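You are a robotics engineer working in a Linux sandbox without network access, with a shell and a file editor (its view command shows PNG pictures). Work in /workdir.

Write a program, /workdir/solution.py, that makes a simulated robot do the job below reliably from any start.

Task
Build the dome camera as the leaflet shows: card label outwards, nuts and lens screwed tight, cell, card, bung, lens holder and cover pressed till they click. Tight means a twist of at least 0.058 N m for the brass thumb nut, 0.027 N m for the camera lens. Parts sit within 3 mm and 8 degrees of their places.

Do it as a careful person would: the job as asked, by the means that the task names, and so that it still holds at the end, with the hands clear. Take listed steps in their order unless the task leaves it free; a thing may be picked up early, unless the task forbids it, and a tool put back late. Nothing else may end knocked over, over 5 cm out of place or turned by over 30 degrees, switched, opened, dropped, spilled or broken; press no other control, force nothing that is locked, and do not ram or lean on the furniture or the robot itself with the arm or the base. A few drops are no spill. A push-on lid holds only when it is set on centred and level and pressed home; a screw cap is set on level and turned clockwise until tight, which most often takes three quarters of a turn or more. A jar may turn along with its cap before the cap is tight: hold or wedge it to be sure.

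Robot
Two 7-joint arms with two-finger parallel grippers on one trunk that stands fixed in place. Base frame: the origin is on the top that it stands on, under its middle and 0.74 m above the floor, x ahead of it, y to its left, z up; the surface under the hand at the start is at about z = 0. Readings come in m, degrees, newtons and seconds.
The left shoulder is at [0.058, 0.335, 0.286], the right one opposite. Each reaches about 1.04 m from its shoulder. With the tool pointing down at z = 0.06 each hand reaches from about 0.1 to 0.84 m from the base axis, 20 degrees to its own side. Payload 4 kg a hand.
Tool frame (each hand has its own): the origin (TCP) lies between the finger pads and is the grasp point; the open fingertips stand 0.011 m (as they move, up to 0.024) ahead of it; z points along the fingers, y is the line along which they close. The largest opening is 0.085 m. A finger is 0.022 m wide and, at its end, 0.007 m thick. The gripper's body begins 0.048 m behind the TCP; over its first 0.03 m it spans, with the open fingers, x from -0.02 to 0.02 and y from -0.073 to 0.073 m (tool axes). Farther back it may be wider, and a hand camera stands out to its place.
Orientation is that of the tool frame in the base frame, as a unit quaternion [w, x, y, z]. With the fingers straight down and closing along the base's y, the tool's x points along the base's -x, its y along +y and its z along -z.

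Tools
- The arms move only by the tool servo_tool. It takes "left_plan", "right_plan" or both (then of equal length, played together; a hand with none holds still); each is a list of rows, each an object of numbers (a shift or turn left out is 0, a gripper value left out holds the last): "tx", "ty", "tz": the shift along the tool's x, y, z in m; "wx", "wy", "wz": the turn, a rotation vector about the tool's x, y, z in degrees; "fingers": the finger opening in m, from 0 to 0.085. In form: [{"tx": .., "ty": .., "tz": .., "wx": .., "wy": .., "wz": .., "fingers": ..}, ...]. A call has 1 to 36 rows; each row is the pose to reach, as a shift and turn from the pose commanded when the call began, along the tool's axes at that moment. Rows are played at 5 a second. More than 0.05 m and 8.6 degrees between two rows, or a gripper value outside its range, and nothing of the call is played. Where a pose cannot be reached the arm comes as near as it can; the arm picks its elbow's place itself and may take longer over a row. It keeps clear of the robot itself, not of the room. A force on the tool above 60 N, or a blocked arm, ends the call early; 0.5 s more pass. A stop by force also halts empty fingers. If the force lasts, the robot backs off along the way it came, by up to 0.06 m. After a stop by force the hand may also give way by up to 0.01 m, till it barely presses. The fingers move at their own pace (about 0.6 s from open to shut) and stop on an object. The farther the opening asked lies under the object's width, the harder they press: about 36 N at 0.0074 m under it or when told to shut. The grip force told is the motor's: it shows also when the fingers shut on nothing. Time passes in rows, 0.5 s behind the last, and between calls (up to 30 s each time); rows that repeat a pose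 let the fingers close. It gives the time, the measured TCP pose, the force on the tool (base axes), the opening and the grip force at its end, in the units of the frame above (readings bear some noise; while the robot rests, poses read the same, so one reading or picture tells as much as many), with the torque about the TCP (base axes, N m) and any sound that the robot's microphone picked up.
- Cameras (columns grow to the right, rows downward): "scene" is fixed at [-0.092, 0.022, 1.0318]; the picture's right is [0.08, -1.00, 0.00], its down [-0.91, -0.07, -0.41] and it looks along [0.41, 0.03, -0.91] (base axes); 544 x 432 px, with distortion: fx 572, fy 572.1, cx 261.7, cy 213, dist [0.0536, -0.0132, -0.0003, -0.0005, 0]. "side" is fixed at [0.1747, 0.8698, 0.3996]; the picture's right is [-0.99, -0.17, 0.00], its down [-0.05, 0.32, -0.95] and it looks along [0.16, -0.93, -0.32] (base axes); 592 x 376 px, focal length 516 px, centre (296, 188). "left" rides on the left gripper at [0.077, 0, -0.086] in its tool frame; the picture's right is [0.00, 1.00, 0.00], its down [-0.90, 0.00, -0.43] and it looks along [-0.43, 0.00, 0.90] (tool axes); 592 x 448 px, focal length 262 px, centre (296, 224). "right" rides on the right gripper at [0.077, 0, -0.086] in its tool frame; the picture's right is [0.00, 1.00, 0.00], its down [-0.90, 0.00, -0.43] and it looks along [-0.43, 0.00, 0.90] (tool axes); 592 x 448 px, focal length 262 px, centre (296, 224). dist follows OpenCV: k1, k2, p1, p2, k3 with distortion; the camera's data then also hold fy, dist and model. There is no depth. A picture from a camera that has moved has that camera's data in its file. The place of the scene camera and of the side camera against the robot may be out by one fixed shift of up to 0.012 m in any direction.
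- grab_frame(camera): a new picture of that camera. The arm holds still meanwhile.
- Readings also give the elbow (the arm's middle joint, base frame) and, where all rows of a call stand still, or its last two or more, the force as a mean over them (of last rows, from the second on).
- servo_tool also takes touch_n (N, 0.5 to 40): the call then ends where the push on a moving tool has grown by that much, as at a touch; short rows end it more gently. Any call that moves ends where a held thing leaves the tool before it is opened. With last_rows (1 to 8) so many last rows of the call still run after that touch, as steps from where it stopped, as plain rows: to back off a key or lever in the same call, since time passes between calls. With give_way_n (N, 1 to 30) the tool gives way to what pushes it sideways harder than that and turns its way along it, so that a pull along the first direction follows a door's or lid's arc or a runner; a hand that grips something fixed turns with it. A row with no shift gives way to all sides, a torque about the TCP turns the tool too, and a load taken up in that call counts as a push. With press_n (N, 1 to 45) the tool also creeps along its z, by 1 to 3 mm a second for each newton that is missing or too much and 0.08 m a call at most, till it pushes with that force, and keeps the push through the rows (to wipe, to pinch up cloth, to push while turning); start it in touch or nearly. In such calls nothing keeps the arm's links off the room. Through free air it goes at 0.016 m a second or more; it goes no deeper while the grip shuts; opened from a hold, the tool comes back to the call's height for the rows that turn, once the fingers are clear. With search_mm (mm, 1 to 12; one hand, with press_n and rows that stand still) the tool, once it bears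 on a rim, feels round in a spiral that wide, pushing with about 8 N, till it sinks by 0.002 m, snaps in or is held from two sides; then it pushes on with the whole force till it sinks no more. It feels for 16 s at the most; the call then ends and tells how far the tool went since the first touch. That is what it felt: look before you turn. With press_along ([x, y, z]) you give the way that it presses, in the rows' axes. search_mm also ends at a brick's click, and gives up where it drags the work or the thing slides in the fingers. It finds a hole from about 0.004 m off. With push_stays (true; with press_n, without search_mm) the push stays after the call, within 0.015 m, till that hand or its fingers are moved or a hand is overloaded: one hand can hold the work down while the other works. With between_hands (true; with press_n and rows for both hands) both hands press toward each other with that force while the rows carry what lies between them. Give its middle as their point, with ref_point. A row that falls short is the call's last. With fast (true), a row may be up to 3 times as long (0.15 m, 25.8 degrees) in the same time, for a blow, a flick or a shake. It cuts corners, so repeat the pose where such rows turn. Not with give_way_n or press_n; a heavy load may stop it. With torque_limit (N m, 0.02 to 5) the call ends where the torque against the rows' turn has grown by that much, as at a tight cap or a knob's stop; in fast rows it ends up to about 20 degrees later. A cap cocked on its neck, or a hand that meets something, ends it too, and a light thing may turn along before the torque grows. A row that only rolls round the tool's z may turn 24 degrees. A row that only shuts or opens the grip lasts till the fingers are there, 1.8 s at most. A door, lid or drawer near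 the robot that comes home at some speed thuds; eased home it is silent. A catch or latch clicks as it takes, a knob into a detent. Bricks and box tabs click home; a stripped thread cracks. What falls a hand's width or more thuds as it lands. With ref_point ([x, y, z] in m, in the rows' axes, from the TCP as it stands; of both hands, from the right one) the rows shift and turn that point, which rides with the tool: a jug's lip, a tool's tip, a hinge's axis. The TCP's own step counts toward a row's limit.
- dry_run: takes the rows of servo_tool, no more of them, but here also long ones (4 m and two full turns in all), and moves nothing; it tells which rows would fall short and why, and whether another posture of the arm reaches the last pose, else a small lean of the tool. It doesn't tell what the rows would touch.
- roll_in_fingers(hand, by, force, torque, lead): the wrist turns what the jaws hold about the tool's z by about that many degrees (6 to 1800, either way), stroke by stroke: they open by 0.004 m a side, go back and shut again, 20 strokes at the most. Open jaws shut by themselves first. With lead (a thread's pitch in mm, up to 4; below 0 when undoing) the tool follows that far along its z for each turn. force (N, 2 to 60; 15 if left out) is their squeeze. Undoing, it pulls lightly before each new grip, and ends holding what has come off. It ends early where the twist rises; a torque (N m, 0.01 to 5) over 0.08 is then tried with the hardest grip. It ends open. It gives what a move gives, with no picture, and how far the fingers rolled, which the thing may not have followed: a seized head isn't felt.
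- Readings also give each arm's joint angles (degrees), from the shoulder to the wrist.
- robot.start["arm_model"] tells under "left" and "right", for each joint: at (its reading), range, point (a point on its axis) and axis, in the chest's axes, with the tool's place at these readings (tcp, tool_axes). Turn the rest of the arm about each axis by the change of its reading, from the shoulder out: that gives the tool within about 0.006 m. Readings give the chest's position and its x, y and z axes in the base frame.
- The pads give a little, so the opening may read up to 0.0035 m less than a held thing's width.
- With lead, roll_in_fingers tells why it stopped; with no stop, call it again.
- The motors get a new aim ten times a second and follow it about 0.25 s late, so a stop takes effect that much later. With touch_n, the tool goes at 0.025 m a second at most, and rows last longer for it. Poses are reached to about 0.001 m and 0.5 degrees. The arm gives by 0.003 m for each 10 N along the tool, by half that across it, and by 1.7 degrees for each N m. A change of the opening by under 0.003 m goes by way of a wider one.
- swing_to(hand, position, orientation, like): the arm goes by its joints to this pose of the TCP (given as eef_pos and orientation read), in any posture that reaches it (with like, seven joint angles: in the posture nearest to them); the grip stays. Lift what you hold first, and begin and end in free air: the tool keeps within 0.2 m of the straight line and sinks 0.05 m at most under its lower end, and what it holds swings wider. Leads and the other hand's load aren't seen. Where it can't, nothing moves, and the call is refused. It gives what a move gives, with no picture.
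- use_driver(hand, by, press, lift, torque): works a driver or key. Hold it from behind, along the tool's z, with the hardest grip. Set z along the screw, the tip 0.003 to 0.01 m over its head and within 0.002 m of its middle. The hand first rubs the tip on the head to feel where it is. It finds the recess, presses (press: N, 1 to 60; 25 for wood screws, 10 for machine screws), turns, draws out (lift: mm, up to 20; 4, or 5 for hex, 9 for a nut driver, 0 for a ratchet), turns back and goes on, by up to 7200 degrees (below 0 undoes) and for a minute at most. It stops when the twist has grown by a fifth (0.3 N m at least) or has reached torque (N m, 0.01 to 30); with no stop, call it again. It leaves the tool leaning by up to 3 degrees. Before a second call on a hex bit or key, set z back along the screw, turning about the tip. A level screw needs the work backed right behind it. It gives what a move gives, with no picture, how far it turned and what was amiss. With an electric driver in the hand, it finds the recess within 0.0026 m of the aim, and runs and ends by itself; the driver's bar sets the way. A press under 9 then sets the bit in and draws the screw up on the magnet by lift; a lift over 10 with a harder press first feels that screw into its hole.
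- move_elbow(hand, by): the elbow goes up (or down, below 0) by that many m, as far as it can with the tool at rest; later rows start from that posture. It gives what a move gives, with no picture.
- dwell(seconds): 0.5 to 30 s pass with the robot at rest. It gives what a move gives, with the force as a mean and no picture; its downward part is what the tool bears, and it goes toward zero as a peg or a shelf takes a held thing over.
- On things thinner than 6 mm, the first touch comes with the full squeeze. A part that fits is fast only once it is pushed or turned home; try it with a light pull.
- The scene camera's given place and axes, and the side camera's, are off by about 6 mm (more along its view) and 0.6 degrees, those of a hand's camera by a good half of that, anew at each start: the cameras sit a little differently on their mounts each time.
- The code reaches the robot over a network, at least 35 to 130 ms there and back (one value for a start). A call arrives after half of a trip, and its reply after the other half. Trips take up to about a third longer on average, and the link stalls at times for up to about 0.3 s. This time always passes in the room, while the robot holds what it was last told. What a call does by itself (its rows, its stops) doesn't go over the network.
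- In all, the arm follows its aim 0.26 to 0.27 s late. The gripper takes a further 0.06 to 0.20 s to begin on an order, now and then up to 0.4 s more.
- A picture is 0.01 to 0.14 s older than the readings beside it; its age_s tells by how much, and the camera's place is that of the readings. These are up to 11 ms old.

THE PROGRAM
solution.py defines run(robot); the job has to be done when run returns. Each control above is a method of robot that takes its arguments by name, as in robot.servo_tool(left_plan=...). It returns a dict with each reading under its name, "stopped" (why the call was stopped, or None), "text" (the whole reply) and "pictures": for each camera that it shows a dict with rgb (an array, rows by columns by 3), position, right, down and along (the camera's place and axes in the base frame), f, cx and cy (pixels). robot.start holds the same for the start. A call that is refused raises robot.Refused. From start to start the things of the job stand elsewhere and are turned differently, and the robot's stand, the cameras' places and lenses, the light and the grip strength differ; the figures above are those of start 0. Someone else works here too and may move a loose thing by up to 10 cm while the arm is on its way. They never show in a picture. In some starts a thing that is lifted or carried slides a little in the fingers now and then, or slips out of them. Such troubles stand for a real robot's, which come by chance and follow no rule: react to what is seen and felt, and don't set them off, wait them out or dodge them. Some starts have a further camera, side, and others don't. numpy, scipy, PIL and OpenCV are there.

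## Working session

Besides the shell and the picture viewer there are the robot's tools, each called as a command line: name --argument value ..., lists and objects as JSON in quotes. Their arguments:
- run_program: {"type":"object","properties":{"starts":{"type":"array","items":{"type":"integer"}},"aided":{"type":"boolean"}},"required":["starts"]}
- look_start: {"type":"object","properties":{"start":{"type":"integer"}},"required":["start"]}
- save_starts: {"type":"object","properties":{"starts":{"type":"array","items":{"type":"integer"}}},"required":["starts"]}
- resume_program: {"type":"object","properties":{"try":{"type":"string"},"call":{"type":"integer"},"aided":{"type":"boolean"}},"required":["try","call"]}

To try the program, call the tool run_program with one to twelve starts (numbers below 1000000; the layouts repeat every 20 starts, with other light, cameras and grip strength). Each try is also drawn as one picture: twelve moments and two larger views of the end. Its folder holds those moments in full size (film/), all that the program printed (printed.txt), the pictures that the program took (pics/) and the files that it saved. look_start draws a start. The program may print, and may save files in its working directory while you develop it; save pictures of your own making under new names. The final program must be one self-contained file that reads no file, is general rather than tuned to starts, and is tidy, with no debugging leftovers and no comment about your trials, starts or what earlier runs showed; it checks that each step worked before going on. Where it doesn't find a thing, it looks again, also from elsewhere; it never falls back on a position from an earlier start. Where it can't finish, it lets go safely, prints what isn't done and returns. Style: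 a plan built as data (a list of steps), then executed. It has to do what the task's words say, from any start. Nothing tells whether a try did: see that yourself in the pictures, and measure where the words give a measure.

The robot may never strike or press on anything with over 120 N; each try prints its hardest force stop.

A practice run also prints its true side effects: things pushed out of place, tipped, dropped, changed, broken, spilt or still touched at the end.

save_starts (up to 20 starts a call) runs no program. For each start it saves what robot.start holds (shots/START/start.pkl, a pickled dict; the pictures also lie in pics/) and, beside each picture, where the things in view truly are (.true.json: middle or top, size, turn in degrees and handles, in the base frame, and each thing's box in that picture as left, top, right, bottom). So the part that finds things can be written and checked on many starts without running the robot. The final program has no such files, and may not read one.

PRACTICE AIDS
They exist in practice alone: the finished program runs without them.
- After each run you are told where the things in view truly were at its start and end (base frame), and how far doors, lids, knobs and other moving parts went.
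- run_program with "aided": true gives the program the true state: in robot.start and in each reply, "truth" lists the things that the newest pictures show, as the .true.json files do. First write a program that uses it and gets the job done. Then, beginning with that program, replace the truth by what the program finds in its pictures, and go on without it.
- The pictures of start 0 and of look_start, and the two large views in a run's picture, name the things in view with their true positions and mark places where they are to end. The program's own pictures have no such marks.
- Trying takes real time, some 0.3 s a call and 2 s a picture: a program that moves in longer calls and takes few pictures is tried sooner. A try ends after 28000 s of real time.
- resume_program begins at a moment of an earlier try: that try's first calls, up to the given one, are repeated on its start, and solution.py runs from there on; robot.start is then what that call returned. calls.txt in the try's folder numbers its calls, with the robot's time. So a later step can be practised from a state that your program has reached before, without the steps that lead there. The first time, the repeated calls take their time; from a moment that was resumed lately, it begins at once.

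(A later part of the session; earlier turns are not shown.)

run_program --starts '[200,201,202,204,205,206,208,209,211,214,216,217]' --aided true

```text
start 200: the program ran to its end; ended at 2018 s after 897 calls; force stops 0; side effects: none; picture: runs/021_start200/film.png
truly, at the start (base frame, m): drying capsule middle [0.152, -0.025, 0.012], turned -26.0 degrees; blue circuit board middle [0.335, 0.195, 0.023], turned -90.0 degrees; green sensor board middle [0.335, 0.295, 0.02], turned -90.0 degrees; board spacer middle [0.387, 0.356, 0.015], turned 143.0 degrees; board spacer middle [0.483, 0.034, 0.014], turned -149.0 degrees; board spacer middle [0.481, -0.001, 0.014], turned 56.0 degrees; night lamp ring middle [0.33, -0.105, 0.02], turned -90.0 degrees; lens collar middle [0.128, 0.046, 0.009], turned 12.0 degrees; clock cell middle [0.466, 0.127, 0.021], turned 159.0 degrees; memory card middle [0.255, 0.28, 0.024], turned -90.0 degrees; cable hole bung middle [0.472, 0.275, 0.018], turned -4.0 degrees; brass thumb nut middle [0.446, -0.02, 0.013], turned -64.0 degrees; brass thumb nut middle [0.091, -0.207, 0.005], turned 52.0 degrees; brass thumb nut middle [0.518, -0.205, 0.005], turned 149.0 degrees; lens holder middle [0.262, -0.342, 0.018], turned 60.0 degrees; camera lens middle [0.153, -0.317, 0.011], turned -138.0 degrees
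truly, at the end (base frame, m): drying capsule middle [0.326, 0.075, 0.026], turned -27.0 degrees; blue circuit board middle [0.32, 0.03, 0.026], turned -91.0 degrees; green sensor board middle [0.32, 0.03, 0.037], turned -90.0 degrees; night lamp ring middle [0.321, 0.029, 0.05], turned -92.0 degrees; lens collar middle [0.321, 0.029, 0.062], turned 11.0 degrees; clock cell middle [0.326, -0.015, 0.029], turned 157.0 degrees; memory card middle [0.274, 0.03, 0.032], turned -91.0 degrees; cable hole bung middle [0.365, 0.008, 0.026], turned -4.0 degrees; brass thumb nut middle [0.3, 0.01, 0.04], turned -86.0 degrees; brass thumb nut middle [0.341, 0.03, 0.04], turned 16.0 degrees; brass thumb nut middle [0.3, 0.05, 0.04], turned 126.0 degrees; lens holder middle [0.32, 0.03, 0.045], turned 89.0 degrees; camera lens middle [0.32, 0.03, 0.059], turned -140.0 degrees; dome cover middle [0.32, 0.03, 0.059], turned -90.0 degrees
Trying the blue board again: injected drop.
Trying the green board again: injected drop.
The dome camera is built.

start 201: the program ran to its end; ended at 2839 s after 1307 calls; force stops 0; side effects: none; picture: runs/021_start201/film.png
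truly, at the start (base frame, m): drying capsule middle [0.241, 0.327, 0.02], turned 134.0 degrees; blue circuit board middle [0.285, 0.145, 0.023], turned -90.0 degrees; green sensor board middle [0.285, 0.245, 0.02], turned -90.0 degrees; board spacer middle [0.102, 0.202, 0.006], turned 152.0 degrees; board spacer middle [0.395, -0.054, 0.014], turned 18.0 degrees; board spacer middle [0.178, -0.049, 0.014], turned -150.0 degrees; night lamp ring middle [0.28, -0.155, 0.02], turned -90.0 degrees; lens collar middle [0.394, -0.151, 0.017], turned 130.0 degrees; clock cell middle [0.184, 0.348, 0.021], turned 165.0 degrees; memory card middle [0.205, 0.23, 0.024], turned -90.0 degrees; cable hole bung middle [0.374, 0.183, 0.018], turned -28.0 degrees; brass thumb nut middle [0.1, -0.106, 0.005], turned 109.0 degrees; brass thumb nut middle [0.276, -0.341, 0.013], turned -121.0 degrees; brass thumb nut middle [0.129, 0.068, 0.005], turned -82.0 degrees; lens holder middle [0.119, -0.148, 0.01], turned -119.0 degrees; camera lens middle [0.412, -0.237, 0.019], turned -166.0 degrees
truly, at the end (base frame, m): drying capsule middle [0.279, 0.025, 0.026], turned 118.0 degrees; blue circuit board middle [0.273, -0.021, 0.026], turned -91.0 degrees; green sensor board middle [0.273, -0.021, 0.037], turned -91.0 degrees; board spacer middle [0.294, -0.021, 0.028], turned 138.0 degrees; board spacer middle [0.253, 0.0, 0.028], turned 92.0 degrees; board spacer middle [0.253, -0.04, 0.028], turned -103.0 degrees; night lamp ring middle [0.282, -0.087, 0.028], turned -95.0 degrees; lens collar middle [0.396, -0.153, 0.018], turned 130.0 degrees; clock cell middle [0.278, -0.066, 0.028], turned 163.0 degrees; memory card middle [0.215, 0.138, 0.009], turned -88.0 degrees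; cable hole bung middle [0.317, -0.043, 0.026], turned -30.0 degrees; brass thumb nut middle [0.294, -0.021, 0.04], turned 83.0 degrees; brass thumb nut middle [0.252, -0.04, 0.04], turned -138.0 degrees; brass thumb nut middle [0.253, 0.0, 0.04], turned -110.0 degrees; lens holder middle [0.273, -0.021, 0.045], turned -2.0 degrees; camera lens middle [0.413, -0.239, 0.019], turned -166.0 degrees
Trying the card again: injected drop.
Trying the card again: it is not between the fingers.
Trying the card again: it is not between the fingers.
Trying the card again: it is not between the fingers.
Trying the card again: it is not between the fingers.
Trying the card again: it is not between the fingers.
Trying the card again: it is not between the fingers.
Trying the card again: it is not between the fingers.
Trying the card again: it is not between the fingers.
Trying the card again: it is not between the fingers.
CARD FAILED the card does not go into its place
Trying the lamp ring again: injected drop.
Stopped, because the lamp ring is not to be found. Not fitted: lamp ring, lens, collar, cover.

start 202: the program ran to its end; ended at 1949 s after 857 calls; force stops 0; side effects: none; picture: runs/021_start202/film.png
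truly, at the start (base frame, m): drying capsule middle [0.488, 0.257, 0.02], turned -112.0 degrees; blue circuit board middle [0.335, 0.145, 0.023], turned -90.0 degrees; green sensor board middle [0.335, 0.245, 0.02], turned -90.0 degrees; board spacer middle [0.258, 0.335, 0.014], turned 1.0 degrees; board spacer middle [0.178, 0.178, 0.006], turned -93.0 degrees; board spacer middle [0.467, 0.132, 0.014], turned 36.0 degrees; night lamp ring middle [0.33, -0.155, 0.02], turned -90.0 degrees; lens collar middle [0.445, 0.012, 0.017], turned -24.0 degrees; clock cell middle [0.145, 0.211, 0.013], turned -2.0 degrees; memory card middle [0.255, 0.23, 0.024], turned -90.0 degrees; cable hole bung middle [0.426, 0.28, 0.018], turned 20.0 degrees; brass thumb nut middle [0.464, -0.127, 0.013], turned -65.0 degrees; brass thumb nut middle [0.154, 0.07, 0.005], turned 166.0 degrees; lens holder middle [0.234, -0.438, 0.01], turned 137.0 degrees; camera lens middle [0.207, -0.004, 0.019], turned -162.0 degrees; dome cover middle [0.42, -0.315, 0.053], turned -90.0 degrees
truly, at the end (base frame, m): drying capsule middle [0.326, 0.026, 0.026], turned -111.0 degrees; blue circuit board middle [0.32, -0.019, 0.025], turned -91.0 degrees; green sensor board middle [0.32, -0.019, 0.037], turned -92.0 degrees; night lamp ring middle [0.32, -0.019, 0.05], turned -93.0 degrees; lens collar middle [0.321, -0.018, 0.062], turned -26.0 degrees; clock cell middle [0.325, -0.064, 0.028], turned 0.0 degrees; memory card middle [0.274, -0.018, 0.032], turned -91.0 degrees; cable hole bung middle [0.364, -0.042, 0.026], turned 35.0 degrees; brass thumb nut middle [0.3, 0.001, 0.04], turned -88.0 degrees; brass thumb nut middle [0.299, -0.039, 0.04], turned 136.0 degrees; brass thumb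 nut middle [0.341, -0.019, 0.04], turned -95.0 degrees; lens holder middle [0.32, -0.019, 0.045], turned 88.0 degrees; camera lens middle [0.32, -0.019, 0.059], turned -164.0 degrees; dome cover middle [0.32, -0.019, 0.059], turned -92.0 degrees
Trying the green board again: injected drop.
Trying the cover again: injected drop.
The dome camera is built.

start 204: the program ran to its end; ended at 6034 s after 2758 calls; force stops 0; side effects: none; picture: runs/021_start204/film.png
truly, at the start (base frame, m): drying capsule middle [0.152, 0.02, 0.012], turned 48.0 degrees; blue circuit board middle [0.335, 0.095, 0.023], turned -90.0 degrees; green sensor board middle [0.335, 0.195, 0.02], turned -90.0 degrees; board spacer middle [0.475, 0.033, 0.014], turned 172.0 degrees; board spacer middle [0.457, 0.064, 0.014], turned 164.0 degrees; board spacer middle [0.057, 0.216, 0.006], turned 97.0 degrees; night lamp ring middle [0.33, -0.205, 0.02], turned -90.0 degrees; lens collar middle [0.415, -0.205, 0.017], turned -90.0 degrees; clock cell middle [0.218, 0.278, 0.022], turned 127.0 degrees; memory card middle [0.255, 0.18, 0.024], turned -90.0 degrees; cable hole bung middle [0.107, 0.065, 0.01], turned -152.0 degrees; brass thumb nut middle [0.13, -0.226, 0.005], turned -118.0 degrees; brass thumb nut middle [0.502, -0.062, 0.013], turned 64.0 degrees; brass thumb nut middle [0.166, -0.253, 0.005], turned 146.0 degrees; lens holder middle [0.456, -0.233, 0.018], turned 13.0 degrees; camera lens middle [0.441, -0.119, 0.019], turned 82.0 degrees
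truly, at the end (base frame, m): drying capsule middle [0.338, -0.029, 0.026], turned 44.0 degrees; blue circuit board middle [0.33, -0.074, 0.026], turned -92.0 degrees; green sensor board middle [0.331, -0.073, 0.037], turned -93.0 degrees; board spacer middle [0.31, -0.093, 0.028], turned -157.0 degrees; board spacer middle [0.312, -0.053, 0.028], turned 175.0 degrees; board spacer middle [0.351, -0.075, 0.028], turned 104.0 degrees; night lamp ring middle [0.295, -0.069, 0.051], turned -159.0 degrees; lens collar middle [0.422, -0.212, 0.018], turned -92.0 degrees; clock cell middle [0.335, -0.119, 0.027], turned 85.0 degrees; memory card middle [0.284, -0.072, 0.032], turned -92.0 degrees; cable hole bung middle [0.375, -0.097, 0.026], turned -154.0 degrees; brass thumb nut middle [0.31, -0.093, 0.04], turned -141.0 degrees; brass thumb nut middle [0.311, -0.053, 0.04], turned 28.0 degrees; brass thumb nut middle [0.352, -0.074, 0.04], turned 123.0 degrees; lens holder middle [0.296, -0.069, 0.045], turned -2.0 degrees; camera lens middle [0.294, -0.069, 0.058], turned -7.0 degrees
Trying the card again: the right arm did not get through: stopped in row 10 (right hand): the held thing left the tool; the commanded pose is now the measured one.
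Trying the card again: it slipped out of the fingers.
Trying the blue board again: injected drop.
Trying the spacer again: the left arm did not get through: stopped in row 12 (left hand): the held thing left the tool; the commanded pose is now the measured one.
Trying the lamp ring again: injected drop.
Trying the lens again: it is not seen in its place.
Trying the lens again: it does not find its socket.
Trying the lens again: it does not find its socket.
Trying the lens again: it does not find its socket.
Trying the lens again: it does not find its socket.
Trying the lens again: it does not find its socket.
Stopped, because the lens is not to be found. Not fitted: lens, collar, cover.

start 205: the program ran to its end; ended at 2065 s after 909 calls; force stops 0; side effects: none; picture: runs/021_start205/film.png
truly, at the start (base frame, m): drying capsule middle [0.155, -0.028, 0.012], turned 64.0 degrees; blue circuit board middle [0.335, 0.195, 0.023], turned -90.0 degrees; green sensor board middle [0.335, 0.295, 0.02], turned -90.0 degrees; board spacer middle [0.367, 0.352, 0.014], turned 168.0 degrees; board spacer middle [0.289, 0.39, 0.015], turned -22.0 degrees; board spacer middle [0.481, 0.255, 0.014], turned -47.0 degrees; night lamp ring middle [0.33, -0.105, 0.02], turned -90.0 degrees; lens collar middle [0.458, -0.081, 0.017], turned 13.0 degrees; clock cell middle [0.464, 0.137, 0.021], turned 177.0 degrees; memory card middle [0.255, 0.28, 0.024], turned -90.0 degrees; cable hole bung middle [0.225, 0.01, 0.018], turned 134.0 degrees; brass thumb nut middle [0.484, 0.09, 0.013], turned -38.0 degrees; brass thumb nut middle [0.427, 0.011, 0.013], turned 54.0 degrees; brass thumb nut middle [0.46, -0.165, 0.013], turned -174.0 degrees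; lens holder middle [0.12, -0.043, 0.01], turned 91.0 degrees; camera lens middle [0.245, -0.31, 0.019], turned 137.0 degrees
truly, at the end (base frame, m): drying capsule middle [0.328, 0.074, 0.026], turned 64.0 degrees; blue circuit board middle [0.321, 0.029, 0.025], turned -90.0 degrees; green sensor board middle [0.322, 0.03, 0.036], turned -90.0 degrees; board spacer middle [0.302, 0.009, 0.028], turned -112.0 degrees; board spacer middle [0.343, 0.029, 0.028], turned -85.0 degrees; board spacer middle [0.302, 0.049, 0.028], turned -51.0 degrees; night lamp ring middle [0.322, 0.03, 0.05], turned -89.0 degrees; lens collar middle [0.321, 0.03, 0.062], turned 14.0 degrees; clock cell middle [0.328, -0.016, 0.027], turned 177.0 degrees; memory card middle [0.276, 0.03, 0.032], turned -90.0 degrees; cable hole bung middle [0.367, 0.007, 0.026], turned 134.0 degrees; brass thumb nut middle [0.343, 0.029, 0.04], turned -63.0 degrees; brass thumb nut middle [0.302, 0.049, 0.04], turned 35.0 degrees; brass thumb nut middle [0.302, 0.009, 0.04], turned 151.0 degrees; lens holder middle [0.321, 0.03, 0.045], turned -180.0 degrees; camera lens middle [0.321, 0.03, 0.059], turned 139.0 degrees
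Trying the card again: injected drop.
Trying the blue board again: injected drop.
Trying the collar again: it does not find its socket.
The dome camera is built.

start 206: the program ran to its end; ended at 1142 s after 680 calls; force stops 0; side effects: none; picture: runs/021_start206/film.png
truly, at the start (base frame, m): drying capsule middle [0.254, 0.245, 0.021], turned 74.0 degrees; blue circuit board middle [0.285, 0.045, 0.023], turned -90.0 degrees; green sensor board middle [0.285, 0.145, 0.02], turned -90.0 degrees; board spacer middle [0.463, 0.1, 0.006], turned -87.0 degrees; board spacer middle [0.389, -0.203, 0.014], turned 56.0 degrees; board spacer middle [0.421, 0.121, 0.014], turned 77.0 degrees; night lamp ring middle [0.28, -0.255, 0.02], turned -90.0 degrees; lens collar middle [0.396, -0.033, 0.017], turned 104.0 degrees; clock cell middle [0.047, 0.117, 0.013], turned -158.0 degrees; memory card middle [0.205, 0.13, 0.024], turned -90.0 degrees; cable hole bung middle [0.331, 0.216, 0.018], turned -128.0 degrees; brass thumb nut middle [0.373, -0.105, 0.013], turned -151.0 degrees; brass thumb nut middle [0.421, -0.197, 0.013], turned 120.0 degrees; brass thumb nut middle [0.468, -0.431, 0.007], turned 88.0 degrees; lens holder middle [0.021, -0.406, 0.01], turned 145.0 degrees; camera lens middle [0.386, -0.153, 0.019], turned 87.0 degrees
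truly, at the end (base frame, m): drying capsule middle [0.28, -0.077, 0.026], turned 76.0 degrees; blue circuit board middle [0.275, -0.122, 0.026], turned -90.0 degrees; green sensor board middle [0.293, 0.143, 0.02], turned -91.0 degrees; board spacer middle [0.468, 0.098, 0.006], turned -91.0 degrees; board spacer middle [0.254, -0.142, 0.028], turned 77.0 degrees; board spacer middle [0.255, -0.102, 0.028], turned 91.0 degrees; night lamp ring middle [0.283, -0.256, 0.02], turned -91.0 degrees; lens collar middle [0.401, -0.036, 0.017], turned 103.0 degrees; clock cell middle [0.281, -0.167, 0.029], turned -158.0 degrees; memory card middle [0.229, -0.122, 0.032], turned -90.0 degrees; cable hole bung middle [0.319, -0.144, 0.026], turned -128.0 degrees; brass thumb nut middle [0.378, -0.107, 0.013], turned -152.0 degrees; brass thumb nut middle [0.425, -0.2, 0.013], turned 119.0 degrees; brass thumb nut middle [0.468, -0.431, 0.007], turned 88.0 degrees; lens holder middle [0.021, -0.406, 0.01], turned 145.0 degrees; camera lens middle [0.39, -0.155, 0.019], turned 86.0 degrees
Trying the blue board again: injected drop.
Trying the spacer again: the fingers met something.
Trying the spacer again: the fingers met something.
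Trying the spacer again: the fingers met something.
Trying the spacer again: the fingers met something.
Trying the spacer again: the fingers met something.
Trying the spacer again: the fingers met something.
Trying the spacer again: the fingers met something.
Trying the spacer again: the fingers met something.
Trying the spacer again: the fingers met something.
Trying the spacer again: the fingers met something.
Stopped, because the spacer does not go into its place. Not fitted: spacer, green board, nut, nut, nut, lens holder, lamp ring, lens, collar, cover.

start 208: the program ran to its end; ended at 2398 s after 986 calls; force stops 0; side effects: none; picture: runs/021_start208/film.png
truly, at the start (base frame, m): drying capsule middle [0.497, 0.205, 0.02], turned 120.0 degrees; blue circuit board middle [0.335, 0.195, 0.023], turned -90.0 degrees; green sensor board middle [0.335, 0.295, 0.02], turned -90.0 degrees; board spacer middle [0.131, 0.068, 0.006], turned 131.0 degrees; board spacer middle [0.423, 0.017, 0.014], turned -20.0 degrees; board spacer middle [0.162, 0.134, 0.006], turned -135.0 degrees; night lamp ring middle [0.33, -0.105, 0.02], turned -90.0 degrees; lens collar middle [0.141, -0.246, 0.009], turned -60.0 degrees; clock cell middle [0.358, 0.383, 0.022], turned -4.0 degrees; memory card middle [0.255, 0.28, 0.024], turned -90.0 degrees; cable hole bung middle [0.473, 0.312, 0.018], turned -159.0 degrees; brass thumb nut middle [0.479, 0.114, 0.013], turned 32.0 degrees; brass thumb nut middle [0.134, -0.159, 0.005], turned 53.0 degrees; brass thumb nut middle [0.447, -0.383, 0.005], turned -84.0 degrees; lens holder middle [0.224, 0.006, 0.018], turned 155.0 degrees; camera lens middle [0.421, -0.133, 0.019], turned 128.0 degrees
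truly, at the end (base frame, m): drying capsule middle [0.334, 0.072, 0.026], turned 119.0 degrees; blue circuit board middle [0.327, 0.027, 0.026], turned -92.0 degrees; green sensor board middle [0.327, 0.027, 0.037], turned -92.0 degrees; night lamp ring middle [0.328, 0.026, 0.05], turned -88.0 degrees; lens collar middle [0.328, 0.027, 0.062], turned -61.0 degrees; clock cell middle [0.332, -0.017, 0.029], turned -4.0 degrees; memory card middle [0.297, 0.029, 0.017], turned -2.0 degrees; cable hole bung middle [0.371, 0.004, 0.027], turned -162.0 degrees; brass thumb nut middle [0.306, 0.008, 0.04], turned 13.0 degrees; brass thumb nut middle [0.307, 0.048, 0.04], turned 18.0 degrees; brass thumb nut middle [0.348, 0.027, 0.04], turned -86.0 degrees; lens holder middle [0.327, 0.027, 0.045], turned 87.0 degrees; camera lens middle [0.327, 0.027, 0.059], turned 123.0 degrees; dome cover middle [0.327, 0.028, 0.059], turned -93.0 degrees
Trying the card again: injected drop.
Trying the card again: it needs a harder push than the grip bears.
Trying the card again: no hand can take hold of it.
Trying the card again: no hand can take hold of it.
Trying the card again: no hand can take hold of it.
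Trying the card again: no hand can take hold of it.
Trying the card again: no hand can take hold of it.
Trying the card again: no hand can take hold of it.
Trying the card again: no hand can take hold of it.
Trying the card again: no hand can take hold of it.
CARD FAILED the card does not go into its place
Trying the blue board again: it does not find its socket.
Trying the green board again: injected drop.
The dome camera is built.

start 209: the program ran to its end; ended at 2317 s after 1032 calls; force stops 0; side effects: none; picture: runs/021_start209/film.png
truly, at the start (base frame, m): drying capsule middle [0.488, 0.229, 0.02], turned 142.0 degrees; blue circuit board middle [0.335, 0.145, 0.023], turned -90.0 degrees; green sensor board middle [0.335, 0.245, 0.02], turned -90.0 degrees; board spacer middle [0.433, 0.004, 0.014], turned 0.0 degrees; board spacer middle [0.492, 0.097, 0.014], turned 144.0 degrees; board spacer middle [0.478, 0.142, 0.014], turned 79.0 degrees; night lamp ring middle [0.33, -0.155, 0.02], turned -90.0 degrees; lens collar middle [0.522, -0.295, 0.009], turned -97.0 degrees; clock cell middle [0.104, 0.249, 0.013], turned -55.0 degrees; memory card middle [0.255, 0.23, 0.024], turned -90.0 degrees; cable hole bung middle [0.335, 0.313, 0.018], turned -102.0 degrees; brass thumb nut middle [0.221, -0.361, 0.013], turned -68.0 degrees; brass thumb nut middle [0.539, -0.342, 0.005], turned 133.0 degrees; brass thumb nut middle [0.504, -0.135, 0.013], turned 3.0 degrees; lens holder middle [0.127, 0.042, 0.01], turned -131.0 degrees; camera lens middle [0.28, -0.392, 0.019], turned -178.0 degrees
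truly, at the end (base frame, m): drying capsule middle [0.328, 0.023, 0.026], turned 139.0 degrees; blue circuit board middle [0.322, -0.022, 0.026], turned -90.0 degrees; green sensor board middle [0.322, -0.021, 0.037], turned -90.0 degrees; board spacer middle [0.303, -0.001, 0.028], turned 72.0 degrees; night lamp ring middle [0.326, -0.087, 0.028], turned -120.0 degrees; lens collar middle [0.522, -0.295, 0.009], turned -97.0 degrees; clock cell middle [0.329, -0.067, 0.028], turned -59.0 degrees; memory card middle [0.276, -0.022, 0.032], turned -90.0 degrees; cable hole bung middle [0.368, -0.043, 0.026], turned -101.0 degrees; brass thumb nut middle [0.303, -0.041, 0.04], turned -89.0 degrees; brass thumb nut middle [0.343, -0.021, 0.04], turned 112.0 degrees; brass thumb nut middle [0.302, -0.001, 0.04], turned -28.0 degrees; lens holder middle [0.322, -0.021, 0.045], turned -89.0 degrees; camera lens middle [0.28, -0.392, 0.019], turned -179.0 degrees; dome cover middle [0.42, -0.316, 0.053], turned -90.0 degrees
Trying the blue board again: injected drop.
Trying the lamp ring again: injected drop.
Stopped, because the lamp ring is not to be found. Not fitted: lamp ring, lens, collar, cover.

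start 211: the program ran to its end; ended at 4310 s after 1836 calls; force stops 0; side effects: none; picture: runs/021_start211/film.png
truly, at the start (base frame, m): drying capsule middle [0.129, 0.283, 0.012], turned 122.0 degrees; blue circuit board middle [0.335, 0.095, 0.023], turned -90.0 degrees; green sensor board middle [0.335, 0.195, 0.02], turned -90.0 degrees; board spacer middle [0.448, 0.253, 0.015], turned -104.0 degrees; board spacer middle [0.43, 0.173, 0.014], turned -177.0 degrees; board spacer middle [0.229, -0.077, 0.014], turned -13.0 degrees; night lamp ring middle [0.33, -0.205, 0.02], turned -90.0 degrees; lens collar middle [0.486, 0.095, 0.017], turned -159.0 degrees; clock cell middle [0.135, -0.177, 0.013], turned -67.0 degrees; memory card middle [0.255, 0.18, 0.024], turned -90.0 degrees; cable hole bung middle [0.265, 0.284, 0.018], turned 82.0 degrees; brass thumb nut middle [0.152, -0.282, 0.005], turned -32.0 degrees; brass thumb nut middle [0.541, -0.332, 0.005], turned 84.0 degrees; brass thumb nut middle [0.14, -0.067, 0.005], turned -59.0 degrees; lens holder middle [0.053, -0.241, 0.01], turned 138.0 degrees; camera lens middle [0.476, -0.188, 0.019], turned 103.0 degrees
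truly, at the end (base frame, m): drying capsule middle [0.328, -0.025, 0.026], turned 122.0 degrees; blue circuit board middle [0.32, -0.07, 0.026], turned -91.0 degrees; green sensor board middle [0.321, -0.07, 0.037], turned -91.0 degrees; board spacer middle [0.302, -0.048, 0.028], turned -166.0 degrees; night lamp ring middle [0.321, -0.069, 0.05], turned -1.0 degrees; lens collar middle [0.321, -0.069, 0.062], turned -161.0 degrees; clock cell middle [0.326, -0.114, 0.028], turned -68.0 degrees; memory card middle [0.254, 0.152, 0.009], turned -111.0 degrees; cable hole bung middle [0.365, -0.092, 0.026], turned 81.0 degrees; brass thumb nut middle [0.301, -0.049, 0.04], turned -59.0 degrees; brass thumb nut middle [0.301, -0.089, 0.04], turned 92.0 degrees; brass thumb nut middle [0.342, -0.07, 0.04], turned -83.0 degrees; lens holder middle [0.321, -0.07, 0.045], turned 179.0 degrees; camera lens middle [0.321, -0.07, 0.059], turned 101.0 degrees; dome cover middle [0.321, -0.069, 0.059], turned -91.0 degrees
Trying the card again: injected drop.
CARD FAILED the card is not to be found
Trying the green board again: injected drop.
Trying the lamp ring again: injected drop.
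The dome camera is built.

start 214: the program ran to its end; ended at 2509 s after 1079 calls; force stops 0; side effects: none; picture: runs/021_start214/film.png
truly, at the start (base frame, m): drying capsule middle [0.459, 0.068, 0.02], turned -50.0 degrees; blue circuit board middle [0.335, 0.295, 0.023], turned -90.0 degrees; green sensor board middle [0.335, 0.395, 0.02], turned -90.0 degrees; board spacer middle [0.439, 0.234, 0.014], turned -147.0 degrees; board spacer middle [0.496, 0.177, 0.014], turned -51.0 degrees; board spacer middle [0.111, 0.258, 0.006], turned -41.0 degrees; night lamp ring middle [0.33, -0.005, 0.02], turned -90.0 degrees; lens collar middle [0.125, 0.004, 0.009], turned -139.0 degrees; clock cell middle [0.141, 0.133, 0.013], turned -91.0 degrees; memory card middle [0.255, 0.38, 0.024], turned -90.0 degrees; cable hole bung middle [0.145, 0.301, 0.01], turned 174.0 degrees; brass thumb nut middle [0.22, 0.09, 0.013], turned 103.0 degrees; brass thumb nut middle [0.116, -0.21, 0.005], turned -108.0 degrees; brass thumb nut middle [0.115, -0.095, 0.005], turned -6.0 degrees; lens holder middle [0.179, -0.277, 0.01], turned 35.0 degrees; camera lens middle [0.466, 0.014, 0.019], turned 131.0 degrees
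truly, at the end (base frame, m): drying capsule middle [0.327, 0.175, 0.026], turned -53.0 degrees; blue circuit board middle [0.321, 0.129, 0.026], turned -91.0 degrees; green sensor board middle [0.321, 0.13, 0.037], turned -91.0 degrees; board spacer middle [0.302, 0.15, 0.028], turned -142.0 degrees; board spacer middle [0.301, 0.11, 0.028], turned -64.0 degrees; night lamp ring middle [0.321, 0.131, 0.05], turned -174.0 degrees; memory card middle [0.265, 0.351, 0.02], turned -161.0 degrees; cable hole bung middle [0.366, 0.108, 0.026], turned -172.0 degrees; brass thumb nut middle [0.301, 0.11, 0.04], turned 80.0 degrees; lens holder middle [0.321, 0.13, 0.045], turned -92.0 degrees; camera lens middle [0.321, 0.13, 0.059], turned 38.0 degrees; dome cover middle [0.321, 0.13, 0.059], turned -90.0 degrees
Trying the card again: injected drop.
Trying the card again: no hand can take hold of it.
Trying the card again: no hand can take hold of it.
Trying the card again: no hand can take hold of it.
Trying the card again: no hand can take hold of it.
Trying the card again: no hand can take hold of it.
Trying the card again: no hand can take hold of it.
Trying the card again: no hand can take hold of it.
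Trying the card again: no hand can take hold of it.
Trying the card again: no hand can take hold of it.
CARD FAILED the card does not go into its place
Trying the green board again: injected drop.
Trying the nut again: the left arm did not get through: it fell short.
Trying the nut again: the left arm did not get through: it fell short.
The dome camera is built.

start 216: the program ran to its end; ended at 2213 s after 1004 calls; force stops 0; side effects: none; picture: runs/021_start216/film.png
truly, at the start (base frame, m): drying capsule middle [0.055, -0.065, 0.012], turned -42.0 degrees; blue circuit board middle [0.335, -0.005, 0.023], turned -90.0 degrees; green sensor board middle [0.335, 0.095, 0.02], turned -90.0 degrees; board spacer middle [0.462, -0.242, 0.014], turned 159.0 degrees; board spacer middle [0.448, 0.113, 0.014], turned 34.0 degrees; board spacer middle [0.456, -0.113, 0.014], turned 124.0 degrees; night lamp ring middle [0.33, -0.305, 0.02], turned -90.0 degrees; lens collar middle [0.448, -0.068, 0.017], turned -16.0 degrees; clock cell middle [0.431, -0.147, 0.021], turned 62.0 degrees; memory card middle [0.255, 0.08, 0.024], turned -90.0 degrees; cable hole bung middle [0.092, 0.09, 0.01], turned -88.0 degrees; brass thumb nut middle [0.461, -0.193, 0.013], turned 154.0 degrees; brass thumb nut middle [0.185, -0.088, 0.005], turned 55.0 degrees; brass thumb nut middle [0.17, -0.51, 0.005], turned 45.0 degrees; lens holder middle [0.547, -0.428, 0.01], turned 73.0 degrees; camera lens middle [0.163, -0.161, 0.011], turned -12.0 degrees
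truly, at the end (base frame, m): drying capsule middle [0.324, -0.125, 0.026], turned -25.0 degrees; blue circuit board middle [0.318, -0.169, 0.025], turned -90.0 degrees; green sensor board middle [0.318, -0.17, 0.036], turned -90.0 degrees; night lamp ring middle [0.318, -0.17, 0.05], turned -91.0 degrees; lens collar middle [0.318, -0.169, 0.062], turned -15.0 degrees; clock cell middle [0.324, -0.215, 0.028], turned 59.0 degrees; memory card middle [0.272, -0.17, 0.032], turned -90.0 degrees; cable hole bung middle [0.363, -0.192, 0.026], turned -86.0 degrees; brass thumb nut middle [0.298, -0.15, 0.04], turned 131.0 degrees; brass thumb nut middle [0.298, -0.19, 0.04], turned 35.0 degrees; brass thumb nut middle [0.339, -0.17, 0.04], turned 23.0 degrees; lens holder middle [0.318, -0.17, 0.045], turned 90.0 degrees; camera lens middle [0.318, -0.17, 0.059], turned 10.0 degrees; dome cover middle [0.318, -0.17, 0.059], turned -89.0 degrees
Trying the blue board again: injected drop.
Trying the lamp ring again: injected drop.
The dome camera is built.

start 217: the program ran to its end; ended at 2378 s after 1072 calls; force stops 0; side effects: none; picture: runs/021_start217/film.png
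truly, at the start (base frame, m): drying capsule middle [0.162, 0.372, 0.006], turned -2.0 degrees; blue circuit board middle [0.285, 0.145, 0.023], turned -90.0 degrees; green sensor board middle [0.285, 0.245, 0.02], turned -90.0 degrees; board spacer middle [0.465, 0.207, 0.006], turned -87.0 degrees; board spacer middle [0.24, 0.311, 0.015], turned -176.0 degrees; board spacer middle [0.425, 0.203, 0.014], turned -167.0 degrees; night lamp ring middle [0.28, -0.155, 0.02], turned -90.0 degrees; lens collar middle [0.417, -0.1, 0.017], turned 25.0 degrees; clock cell middle [0.319, 0.324, 0.022], turned 104.0 degrees; memory card middle [0.205, 0.23, 0.024], turned -90.0 degrees; cable hole bung middle [0.443, 0.155, 0.018], turned 157.0 degrees; brass thumb nut middle [0.065, 0.058, 0.005], turned -163.0 degrees; brass thumb nut middle [0.426, 0.026, 0.013], turned -47.0 degrees; brass thumb nut middle [0.123, -0.176, 0.005], turned -96.0 degrees; lens holder middle [0.368, -0.179, 0.018], turned 2.0 degrees; camera lens middle [0.24, -0.359, 0.019], turned -69.0 degrees
truly, at the end (base frame, m): drying capsule middle [0.274, 0.025, 0.026], turned -54.0 degrees; blue circuit board middle [0.268, -0.021, 0.025], turned -90.0 degrees; green sensor board middle [0.268, -0.021, 0.036], turned -90.0 degrees; board spacer middle [0.248, -0.04, 0.028], turned 177.0 degrees; board spacer middle [0.248, 0.0, 0.028], turned 117.0 degrees; night lamp ring middle [0.268, -0.021, 0.05], turned -92.0 degrees; lens collar middle [0.268, -0.021, 0.062], turned 25.0 degrees; clock cell middle [0.274, -0.065, 0.028], turned 105.0 degrees; memory card middle [0.222, -0.02, 0.033], turned -90.0 degrees; cable hole bung middle [0.313, -0.042, 0.026], turned 157.0 degrees; brass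 thumb nut middle [0.289, -0.02, 0.04], turned 161.0 degrees; brass thumb nut middle [0.248, -0.04, 0.04], turned -64.0 degrees; brass thumb nut middle [0.248, 0.0, 0.04], turned -101.0 degrees; lens holder middle [0.268, -0.021, 0.045], turned 88.0 degrees; camera lens middle [0.268, -0.021, 0.059], turned -71.0 degrees; dome cover middle [0.268, -0.02, 0.059], turned -90.0 degrees
Trying the blue board again: injected drop.
Trying the green board again: injected drop.
The dome camera is built.
```

```bash
cd /workdir; ./lg 021_start204 "=== STEP 12" 400 220 "PIC|dwell|^[0-9]+ t[0-9]+ (servo|swing) . [0-9]+ p .*g [0-9]+ $" | grep -E "^#" | head -50
```

```text
# === STEP 12 lens holder call 761 t 1904.8
# identify 2 views: lens holder [ 456.4 -232.6 18. ] tilt 0 yaw 13.6 s 0.41 ERR [ 0.4 0.4 -1. ] true tilt 0 yaw 13 cpu 0.7
# seated no cpu 0.0
# choose left grasp [ 456.4 -232.6 37.8] yaw 104 tilt 0 goal [ 0. 0. 35.2] yaw -180 tilt 0 cpu 0.1
# shift_of [-0.4 0.2 0. ] score 0.46 ERR [ 0. 0.6 -1. ] true tilt 0 yaw 13 cpu 0.0
# take width 20.3 foot 8.0 cpu 0.2
# follow_base [320. -69. 0.] yaw -0.55 score 0.39 cpu 1.9
# lower foot 34.7 latched True cpu 0.0
# press foot 34.4 latched True cpu 0.0
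# press foot 34.5 latched True cpu 0.0
# === STEP 13 lamp ring call 788 t 1944.6
# identify 2 views: lamp ring [ 330.1 -204.8 20.4] tilt 0 yaw -0.2 s 0.50 ERR [0.1 0.2 0.3] true tilt 0 yaw -90 cpu 0.6
# seated no cpu 0.0
# choose left grasp [ 330.1 -204.8 37.3] yaw 90 tilt 0 goal [ 0. 0. 47.3] yaw 0 tilt 0 cpu 0.1
# shift_of [0.6 1.1 0. ] score 0.31 ERR [0.7 1.3 0.3] true tilt 0 yaw -90 cpu 0.1
# take width 49.8 foot 17.2 cpu 0.3
# DROPPING lamp ring [ 330. -180. 73.]
# TROUBLE in travel : injected drop
# TROUBLE in bring : injected drop
# TROUBLE in insert : injected drop
# RECOVER
# scout 2 cpu 0.3
# identify 2 views: lamp ring [ 327.4 -180.2 19.6] tilt 18 yaw -3.2 s 0.47 ERR [0.4 0.8 0.6] true tilt 18 yaw -93 cpu 2.0
# search missing []
# cpu 5.0
# recover done cpu 5.0
# identify 2 views: lamp ring [ 327.4 -180.1 19.6] tilt 18 yaw -3.2 s 0.51 ERR [0.4 0.9 0.6] true tilt 18 yaw -93 cpu 2.0
# seated no cpu 0.0
# choose left grasp [ 326.4 -174.7 36.2] yaw 102 tilt 18 goal [-51. 118.7 9.5] yaw 121 tilt 0 STAGING cpu 1.6
# shift_of [-0.2 0. 0. ] score 0.40 ERR [0.2 0.9 0.6] true tilt 18 yaw -93 cpu 0.1
# take width 48.2 foot 16.6 cpu 0.3
# lower foot 10.0 latched True cpu 0.0
# press foot 10.0 latched True cpu 0.0
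# identify 2 views: lamp ring [269.8 49.6 11.2] tilt 0 yaw 15.2 s 0.48 ERR [0.8 0.6 0.2] true tilt 0 yaw -75 cpu 1.6
# seated no cpu 0.0
# choose left grasp [269.8 49.6 30.1] yaw 30 tilt 0 goal [ 0. 0. 47.3] yaw 0 tilt 0 cpu 0.6
# shift_of [ 0.3 -0. 0. ] score 0.49 ERR [1.2 0.6 0.2] true tilt 0 yaw -75 cpu 0.1
# take width 48.4 foot 8.0 cpu 0.3
# follow_base [320.6 -69.5 0. ] yaw -0.27 score 0.31 cpu 2.1
# lower foot 55.1 latched True cpu 0.0
# press foot 47.3 latched True cpu 0.0
# press foot 47.3 latched True cpu 0.0
# follow_base [320.2 -69.4 0. ] yaw -0.35 score 0.27 cpu 2.6
# confirm ok ERR [-0.8 -1.4 0.4] true tilt 0 yaw -90 cpu 2.7
# === STEP 14 lens call 886 t 2078.5
# identify 2 views: lens [ 441.7 -119.3 18.5] tilt 0 yaw 0.0 s 0.62 ERR [ 0.7 -0.3 -0.5] true tilt 0 yaw 82 cpu 0.7
# seated no cpu 0.0
# choose left grasp [ 441.7 -119.3 42.3] yaw 120 tilt 0 goal [ 0. 0. 48.2] yaw 120 tilt 0 cpu 0.1
# shift_of [-0.7 1.1 0. ] score 0.48 ERR [ 0. 0.9 -0.5] true tilt 0 yaw 82 cpu 0.0
# take width 19.9 foot 8.0 cpu 0.2
```

```bash
cd /workdir; ./lg 021_start206 "=== STEP 7" 60 230 "PIC|dwell" 
```

```text
# === STEP 7 spacer call 435 t 702.9
436 t707 servo r 10 p [470.7 96.9 65.4] yaw -29.9 tilt 0.2 F [0.6, -0.3, -0.4] Tz 0.01 op 85.5 g 0 
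439 t712 servo r 15 p [458.4 96. 125.1] yaw -127.5 tilt 0.1 F [0.1, 0.1, -0.2] Tz -0.02 op 85.5 g 0 
440 t714 servo r 5 p [456.1 95.4 65.3] yaw -150.1 tilt 0.3 F [-0.1, 0.5, 0.8] Tz 0.03 op 85.5 g 0 
# identify 2 views: spacer [463.8 99.5 6. ] tilt 90 yaw 1.8 s 0.43 ERR [-0.2 0.5 0. ] true tilt 90 yaw -89 cpu 0.3
# seated no cpu 0.0
# choose right grasp [455.7 99.2 27.3] yaw -178 tilt 40 goal [ 64.3 123.8 14. ] yaw 150 tilt 90 STAGING cpu 3.6
443 t722 servo r 3 p [457.6 96. 180.7] yaw -150.0 tilt 0.3 F [-1.2, 0.2, 0.2] Tz 0.01 op 23.5 g 0 
444 t727 swing r 0 p [416.9 97.5 180. ] yaw -178.3 tilt 40.0 F [-0.1, 0.6, 0.5] Tz 0.0 op 23.5 g 0 
446 t730 servo r 3 p [416.8 96.5 73.8] yaw -178.1 tilt 39.9 F [0.8, 0.0, 1.1] Tz 0.02 op 23.5 g 0 
447 t731 servo r 1 p [446.6 96.9 40.3] yaw -178.1 tilt 39.9 F [-0.7, 0.1, 1.3] Tz 0.0 op 23.5 g 0 
# shift_of [-0.4 0. 0. ] score 0.70 ERR [-0.6 0.5 0. ] true tilt 90 yaw -89 cpu 0.0
450 t733 servo r 1 p [445.2 98.5 40.8] yaw -178.0 tilt 39.9 F [0.2, 0.3, 0.3] Tz -0.04 op 23.5 g 0 
451 t734 servo r 1 p [444.2 98.5 39.4] yaw -178.0 tilt 39.9 F [0.2, 0.5, 0.2] Tz 0.0 op 23.5 g 0 
452 t734 servo r 1 p [444.7 99.5 40.4] yaw -178.1 tilt 39.9 F [0.4, -1.1, 0.8] Tz -0.02 op 23.5 g 0 
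453 t735 servo r 1 p [444.4 98.2 40.1] yaw -178.1 tilt 39.9 F [0.6, 1.0, -0.3] Tz 0.0 op 23.5 g 0 
454 t737 servo r 1 {'touch_n': 4} p [449.9 99.5 33.9] yaw -178.1 tilt 39.9 F [0.5, 0.0, 2.0] Tz -0.03 op 23.5 g 0 S1: touch  S1: touch
# TROUBLE in take : the fingers met something
# RECOVER
455 t738 servo r 2 p [449.8 99.5 33.9] yaw -178.1 tilt 40.0 F [0.7, -0.5, 1.3] Tz -0.04 op 23.5 g 0 
456 t739 servo r 2 p [410. 98.8 79.3] yaw -177.9 tilt 39.9 F [0.6, -0.5, 0.6] Tz -0.02 op 23.5 g 0 
# search missing []
# cpu 0.0
# recover done cpu 0.0
457 t740 servo r 5 p [431.7 98.2 125.4] yaw -178.7 tilt 20.4 F [0.2, 0.2, 0.1] Tz 0.03 op 85.5 g 0 
458 t742 servo r 5 p [453.5 100.4 64.8] yaw -179.7 tilt 0.1 F [0.0, -0.2, 0.0] Tz -0.04 op 85.5 g 0 
461 t746 servo r 11 p [461.7 97.8 125.4] yaw -112.4 tilt 0.3 F [0.2, -0.4, -0.6] Tz 0.0 op 85.5 g 0 
462 t748 servo r 6 p [465.6 96.6 124.6] yaw -67.2 tilt 0.3 F [-0.5, 0.9, 0.4] Tz 0.02 op 85.5 g 0 
463 t750 servo r 7 p [468.7 95.4 63.9] yaw -29.8 tilt 0.3 F [0.2, 0.0, 0.0] Tz 0.0 op 85.5 g 0 
# identify 2 views: spacer [464.4 99.1 6. ] tilt 90 yaw -0.8 s 0.42 ERR [-0.6 0.1 0. ] true tilt 90 yaw -90 cpu 0.4
# seated no cpu 0.0
# choose right grasp [456.3 99.2 27.3] yaw -1 tilt 40 goal [ 64.3 123.8 14. ] yaw -30 tilt 90 STAGING cpu 3.8
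466 t758 servo r 8 p [424.2 99.4 125.1] yaw -4.6 tilt 34.3 F [0.0, -0.3, 0.5] Tz 0.0 op 23.6 g 0 
467 t760 servo r 3 p [416.6 98.9 73.2] yaw -0.5 tilt 40.0 F [0.2, 0.1, 0.6] Tz -0.01 op 23.6 g 0 
468 t760 servo r 1 p [444.9 98.2 40.4] yaw -0.6 tilt 39.9 F [0.7, 0.2, 0.4] Tz -0.05 op 23.6 g 0 
# shift_of [-0.5 0.4 0. ] score 0.32 ERR [-1.1 0.5 0. ] true tilt 90 yaw -90 cpu 0.0
471 t763 servo r 1 p [443.4 98. 40.7] yaw -0.5 tilt 39.9 F [0.2, -0.1, 0.1] Tz -0.02 op 23.6 g 0 
472 t763 servo r 1 p [445.4 100.6 39.8] yaw -0.5 tilt 39.9 F [-0.1, 0.7, -0.3] Tz 0.01 op 23.6 g 0 
473 t764 servo r 1 p [444.1 99.9 40.9] yaw -0.6 tilt 39.9 F [-0.2, -0.1, 0.2] Tz 0.04 op 23.6 g 0 
474 t766 servo r 1 {'touch_n': 4} p [450.2 99.5 33.9] yaw -0.6 tilt 39.9 F [-0.4, -1.3, 1.1] Tz 0.01 op 23.6 g 0 S1: touch  S1: touch
# TROUBLE in take : the fingers met something
# RECOVER
475 t767 servo r 2 p [450.2 99.6 33.9] yaw -0.6 tilt 39.9 F [-0.3, -0.8, 1.5] Tz -0.03 op 23.6 g 0 
476 t768 servo r 2 p [411.6 99.5 80.1] yaw -0.3 tilt 39.9 F [-0.2, 0.2, -0.5] Tz -0.02 op 23.6 g 0 
# search missing []
# cpu 0.0
# recover done cpu 0.0
477 t770 servo r 6 p [447.1 99.3 125.6] yaw -17.4 tilt 17.0 F [-0.1, 0.6, -0.1] Tz -0.03 op 85.4 g 0 
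478 t771 servo r 5 p [470.9 94.5 64.4] yaw -29.9 tilt 0.2 F [0.1, 0.5, 0.4] Tz -0.02 op 85.4 g 0 
481 t776 servo r 11 p [463.7 95.2 125.5] yaw -97.7 tilt 0.3 F [0.8, -0.1, -0.1] Tz 0.03 op 85.4 g 0 
482 t778 servo r 9 p [458.7 95.1 63.7] yaw -150.1 tilt 0.4 F [0.0, 0.7, 0.1] Tz 0.01 op 85.4 g 0 
# identify 2 views: spacer [464.1 99.1 6. ] tilt 90 yaw -0.5 s 0.44 ERR [-0.9 0.1 0. ] true tilt 90 yaw -90 cpu 0.4
# seated no cpu 0.0
# choose left grasp [456. 99.2 27.3] yaw 179 tilt 40 goal [ 64.3 117.8 14. ] yaw -150 tilt 90 STAGING cpu 3.6
485 t790 servo r 23 p [ 332.9 -488.5 469.6] yaw 114.1 tilt 0.2 F [-0.2, 0.0, 0.4] Tz -0.04 op 85.4 g 0 
486 t791 servo r 3 p [ 268. -513. 518.4] yaw 100.4 tilt 0.2 F [0.2, 0.7, 0.1] Tz -0.01 op 85.4 g 0 
487 t793 servo l 7 p [403.9 208.5 289.6] yaw -172.6 tilt 22.8 F [0.0, -1.4, 0.3] Tz -0.01 op 23.5 g 0 
488 t796 servo l 7 p [412.9 97.5 72.2] yaw 179.1 tilt 39.7 F [-0.2, -0.3, -0.3] Tz 0.0 op 23.5 g 0 
489 t797 servo l 2 p [447.3 101. 40.6] yaw 179.6 tilt 39.6 F [-0.1, -0.1, -1.1] Tz 0.02 op 23.5 g 0 
# shift_of [ 0.6 -0.1 0. ] score 0.70 ERR [-0.3 0.1 0. ] true tilt 90 yaw -90 cpu 0.0
```

```bash
cd /workdir; for s in 206 208 201; do echo == $s; grep -E "^# (follow_base|=== STEP|calibrate)" runs/021_start$s/log.txt | sed -E 's/ +/ /g; s/cpu.*//; s/# === STEP/\nS/; s/# follow_base//; s/call.*//; s/score//' | tr '\n' ' ' | sed 's/ S /\nS /g' | head -14 | cut -c1-200; echo; done
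```

```text
== 206
# calibrate True base [ 270. -119.9 0. ] offs [array([-0.1, -1.7, 0.6]), array([ 0.9, -1.4, 2.5])]  
S 0 cell   [ 270.1 -119.8 0. ] yaw -0.10  0.62  
S 1 capsule   [ 269.8 -119.3 0. ] yaw -0.05  0.59   [ 269.9 -119.4 0. ] yaw -0.06  0.54  
S 2 bung   [ 269.4 -119.1 0. ] yaw -0.22  0.62  
S 3 card   [ 270.2 -119.6 0. ] yaw -0.07  0.50  
S 4 blue board   [ 270.2 -119.6 0. ] yaw -0.07  0.16   [ 268.8 -119.8 0. ] yaw -0.44  0.48  
S 5 spacer   [ 269. -119.7 0. ] yaw -0.68  0.56   [ 268.9 -119.8 0. ] yaw -0.80  0.52  
S 6 spacer   [ 269. -119.9 0. ] yaw -0.54  0.36   [ 272.2 -121.7 0. ] yaw 0.48  0.49  
S 7 spacer  

== 208
# calibrate True base [319.8 29.9 0. ] offs [array([-1.9, 0.3, 4.2]), array([ 1.8, -0.5, -0.2])]  
S 0 cell   [319.5 30.4 0. ] yaw 0.36  0.65  
S 1 capsule   [321.9 29.1 0. ] yaw 0.62  0.56   [321.8 28.7 0. ] yaw 0.67  0.52  
S 2 bung   [321. 29.1 0. ] yaw 0.19  0.34  
S 3 card   [323.3 28.9 0. ] yaw 0.21  0.54  
S 4 blue board   [323.3 28.9 0. ] yaw 0.21  0.08   [323. 28.7 0. ] yaw 0.12  0.31   [322.1 28.6 0. ] yaw -0.12  0.44  
S 5 spacer   [322.5 28.8 0. ] yaw -0.22  0.57   [322.4 28.7 0. ] yaw -0.17  0.54  
S 6 spacer   [322.4 28.6 0. ] yaw -0.21  0.52   [322.4 28.3 0. ] yaw -0.18  0.52  
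S 7 spacer   [322.3 28.7 0. ] yaw -0.35  0.45   [322.3 28.7 0. ] yaw -0.37  0.52  
S 8 green board   [322.4 28.8 0. ] yaw 0.10  0.20   [326.7 27.5 0. ] yaw -0.23  0.26  
S 9 nut   [326.9 28.2 0. ] yaw -0.27  0.42   [327.4 28.2 0. ] yaw -0.94  0.38  
S 10 nut   [327.9 27.7 0. ] yaw -1.18  0.40   [327.7 28.3 0. ] yaw -1.79  0.38  
S 11 nut   [327.6 28.2 0. ] yaw -2.34  0.38   [327.3 27.3 0. ] yaw -1.32  0.44  
S 12 lens holder   [327.3 26.8 0. ] yaw -1.66  0.41  

== 201
# calibrate True base [269.8 -20.2 0. ] offs [array([-1.1, 1.1, 4.9]), array([0.4, 2.1, 0. ])]  
S 0 cell   [269.9 -19.8 0. ] yaw -0.45  0.59  
S 1 capsule   [269.5 -20.7 0. ] yaw -0.59  0.55   [269.2 -20.5 0. ] yaw -0.54  0.51  
S 2 bung   [269.5 -19.8 0. ] yaw -0.55  0.58  
S 3 card  
S 4 blue board   [269.5 -19.8 0. ] yaw -0.55  0.06   [270.5 -20.7 0. ] yaw -0.35  0.39  
S 5 spacer   [271. -20.8 0. ] yaw -0.08  0.37   [271.8 -19.6 0. ] yaw -0.93  0.40  
S 6 spacer   [271.7 -20. 0. ] yaw -0.83  0.28   [271.4 -19.9 0. ] yaw -1.00  0.38  
S 7 spacer   [271.2 -19.2 0. ] yaw -1.26  0.39   [271.3 -20.2 0. ] yaw -1.28  0.47  
S 8 green board   [271.3 -20.2 0. ] yaw -1.28  0.09   [271.4 -19.9 0. ] yaw -1.00  0.19  
S 9 nut   [271.4 -19.9 0. ] yaw -0.76  0.41   [271.4 -19.5 0. ] yaw -0.77  0.39  
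S 10 nut   [271.7 -19.7 0. ] yaw -1.14  0.41   [272.9 -20.5 0. ] yaw -1.26  0.35  
S 11 nut   [272.8 -20.6 0. ] yaw -1.66  0.43   [272.3 -20.9 0. ] yaw -1.25  0.38  
S 12 lens holder   [272.4 -20.5 0. ] yaw -1.19  0.41  
```

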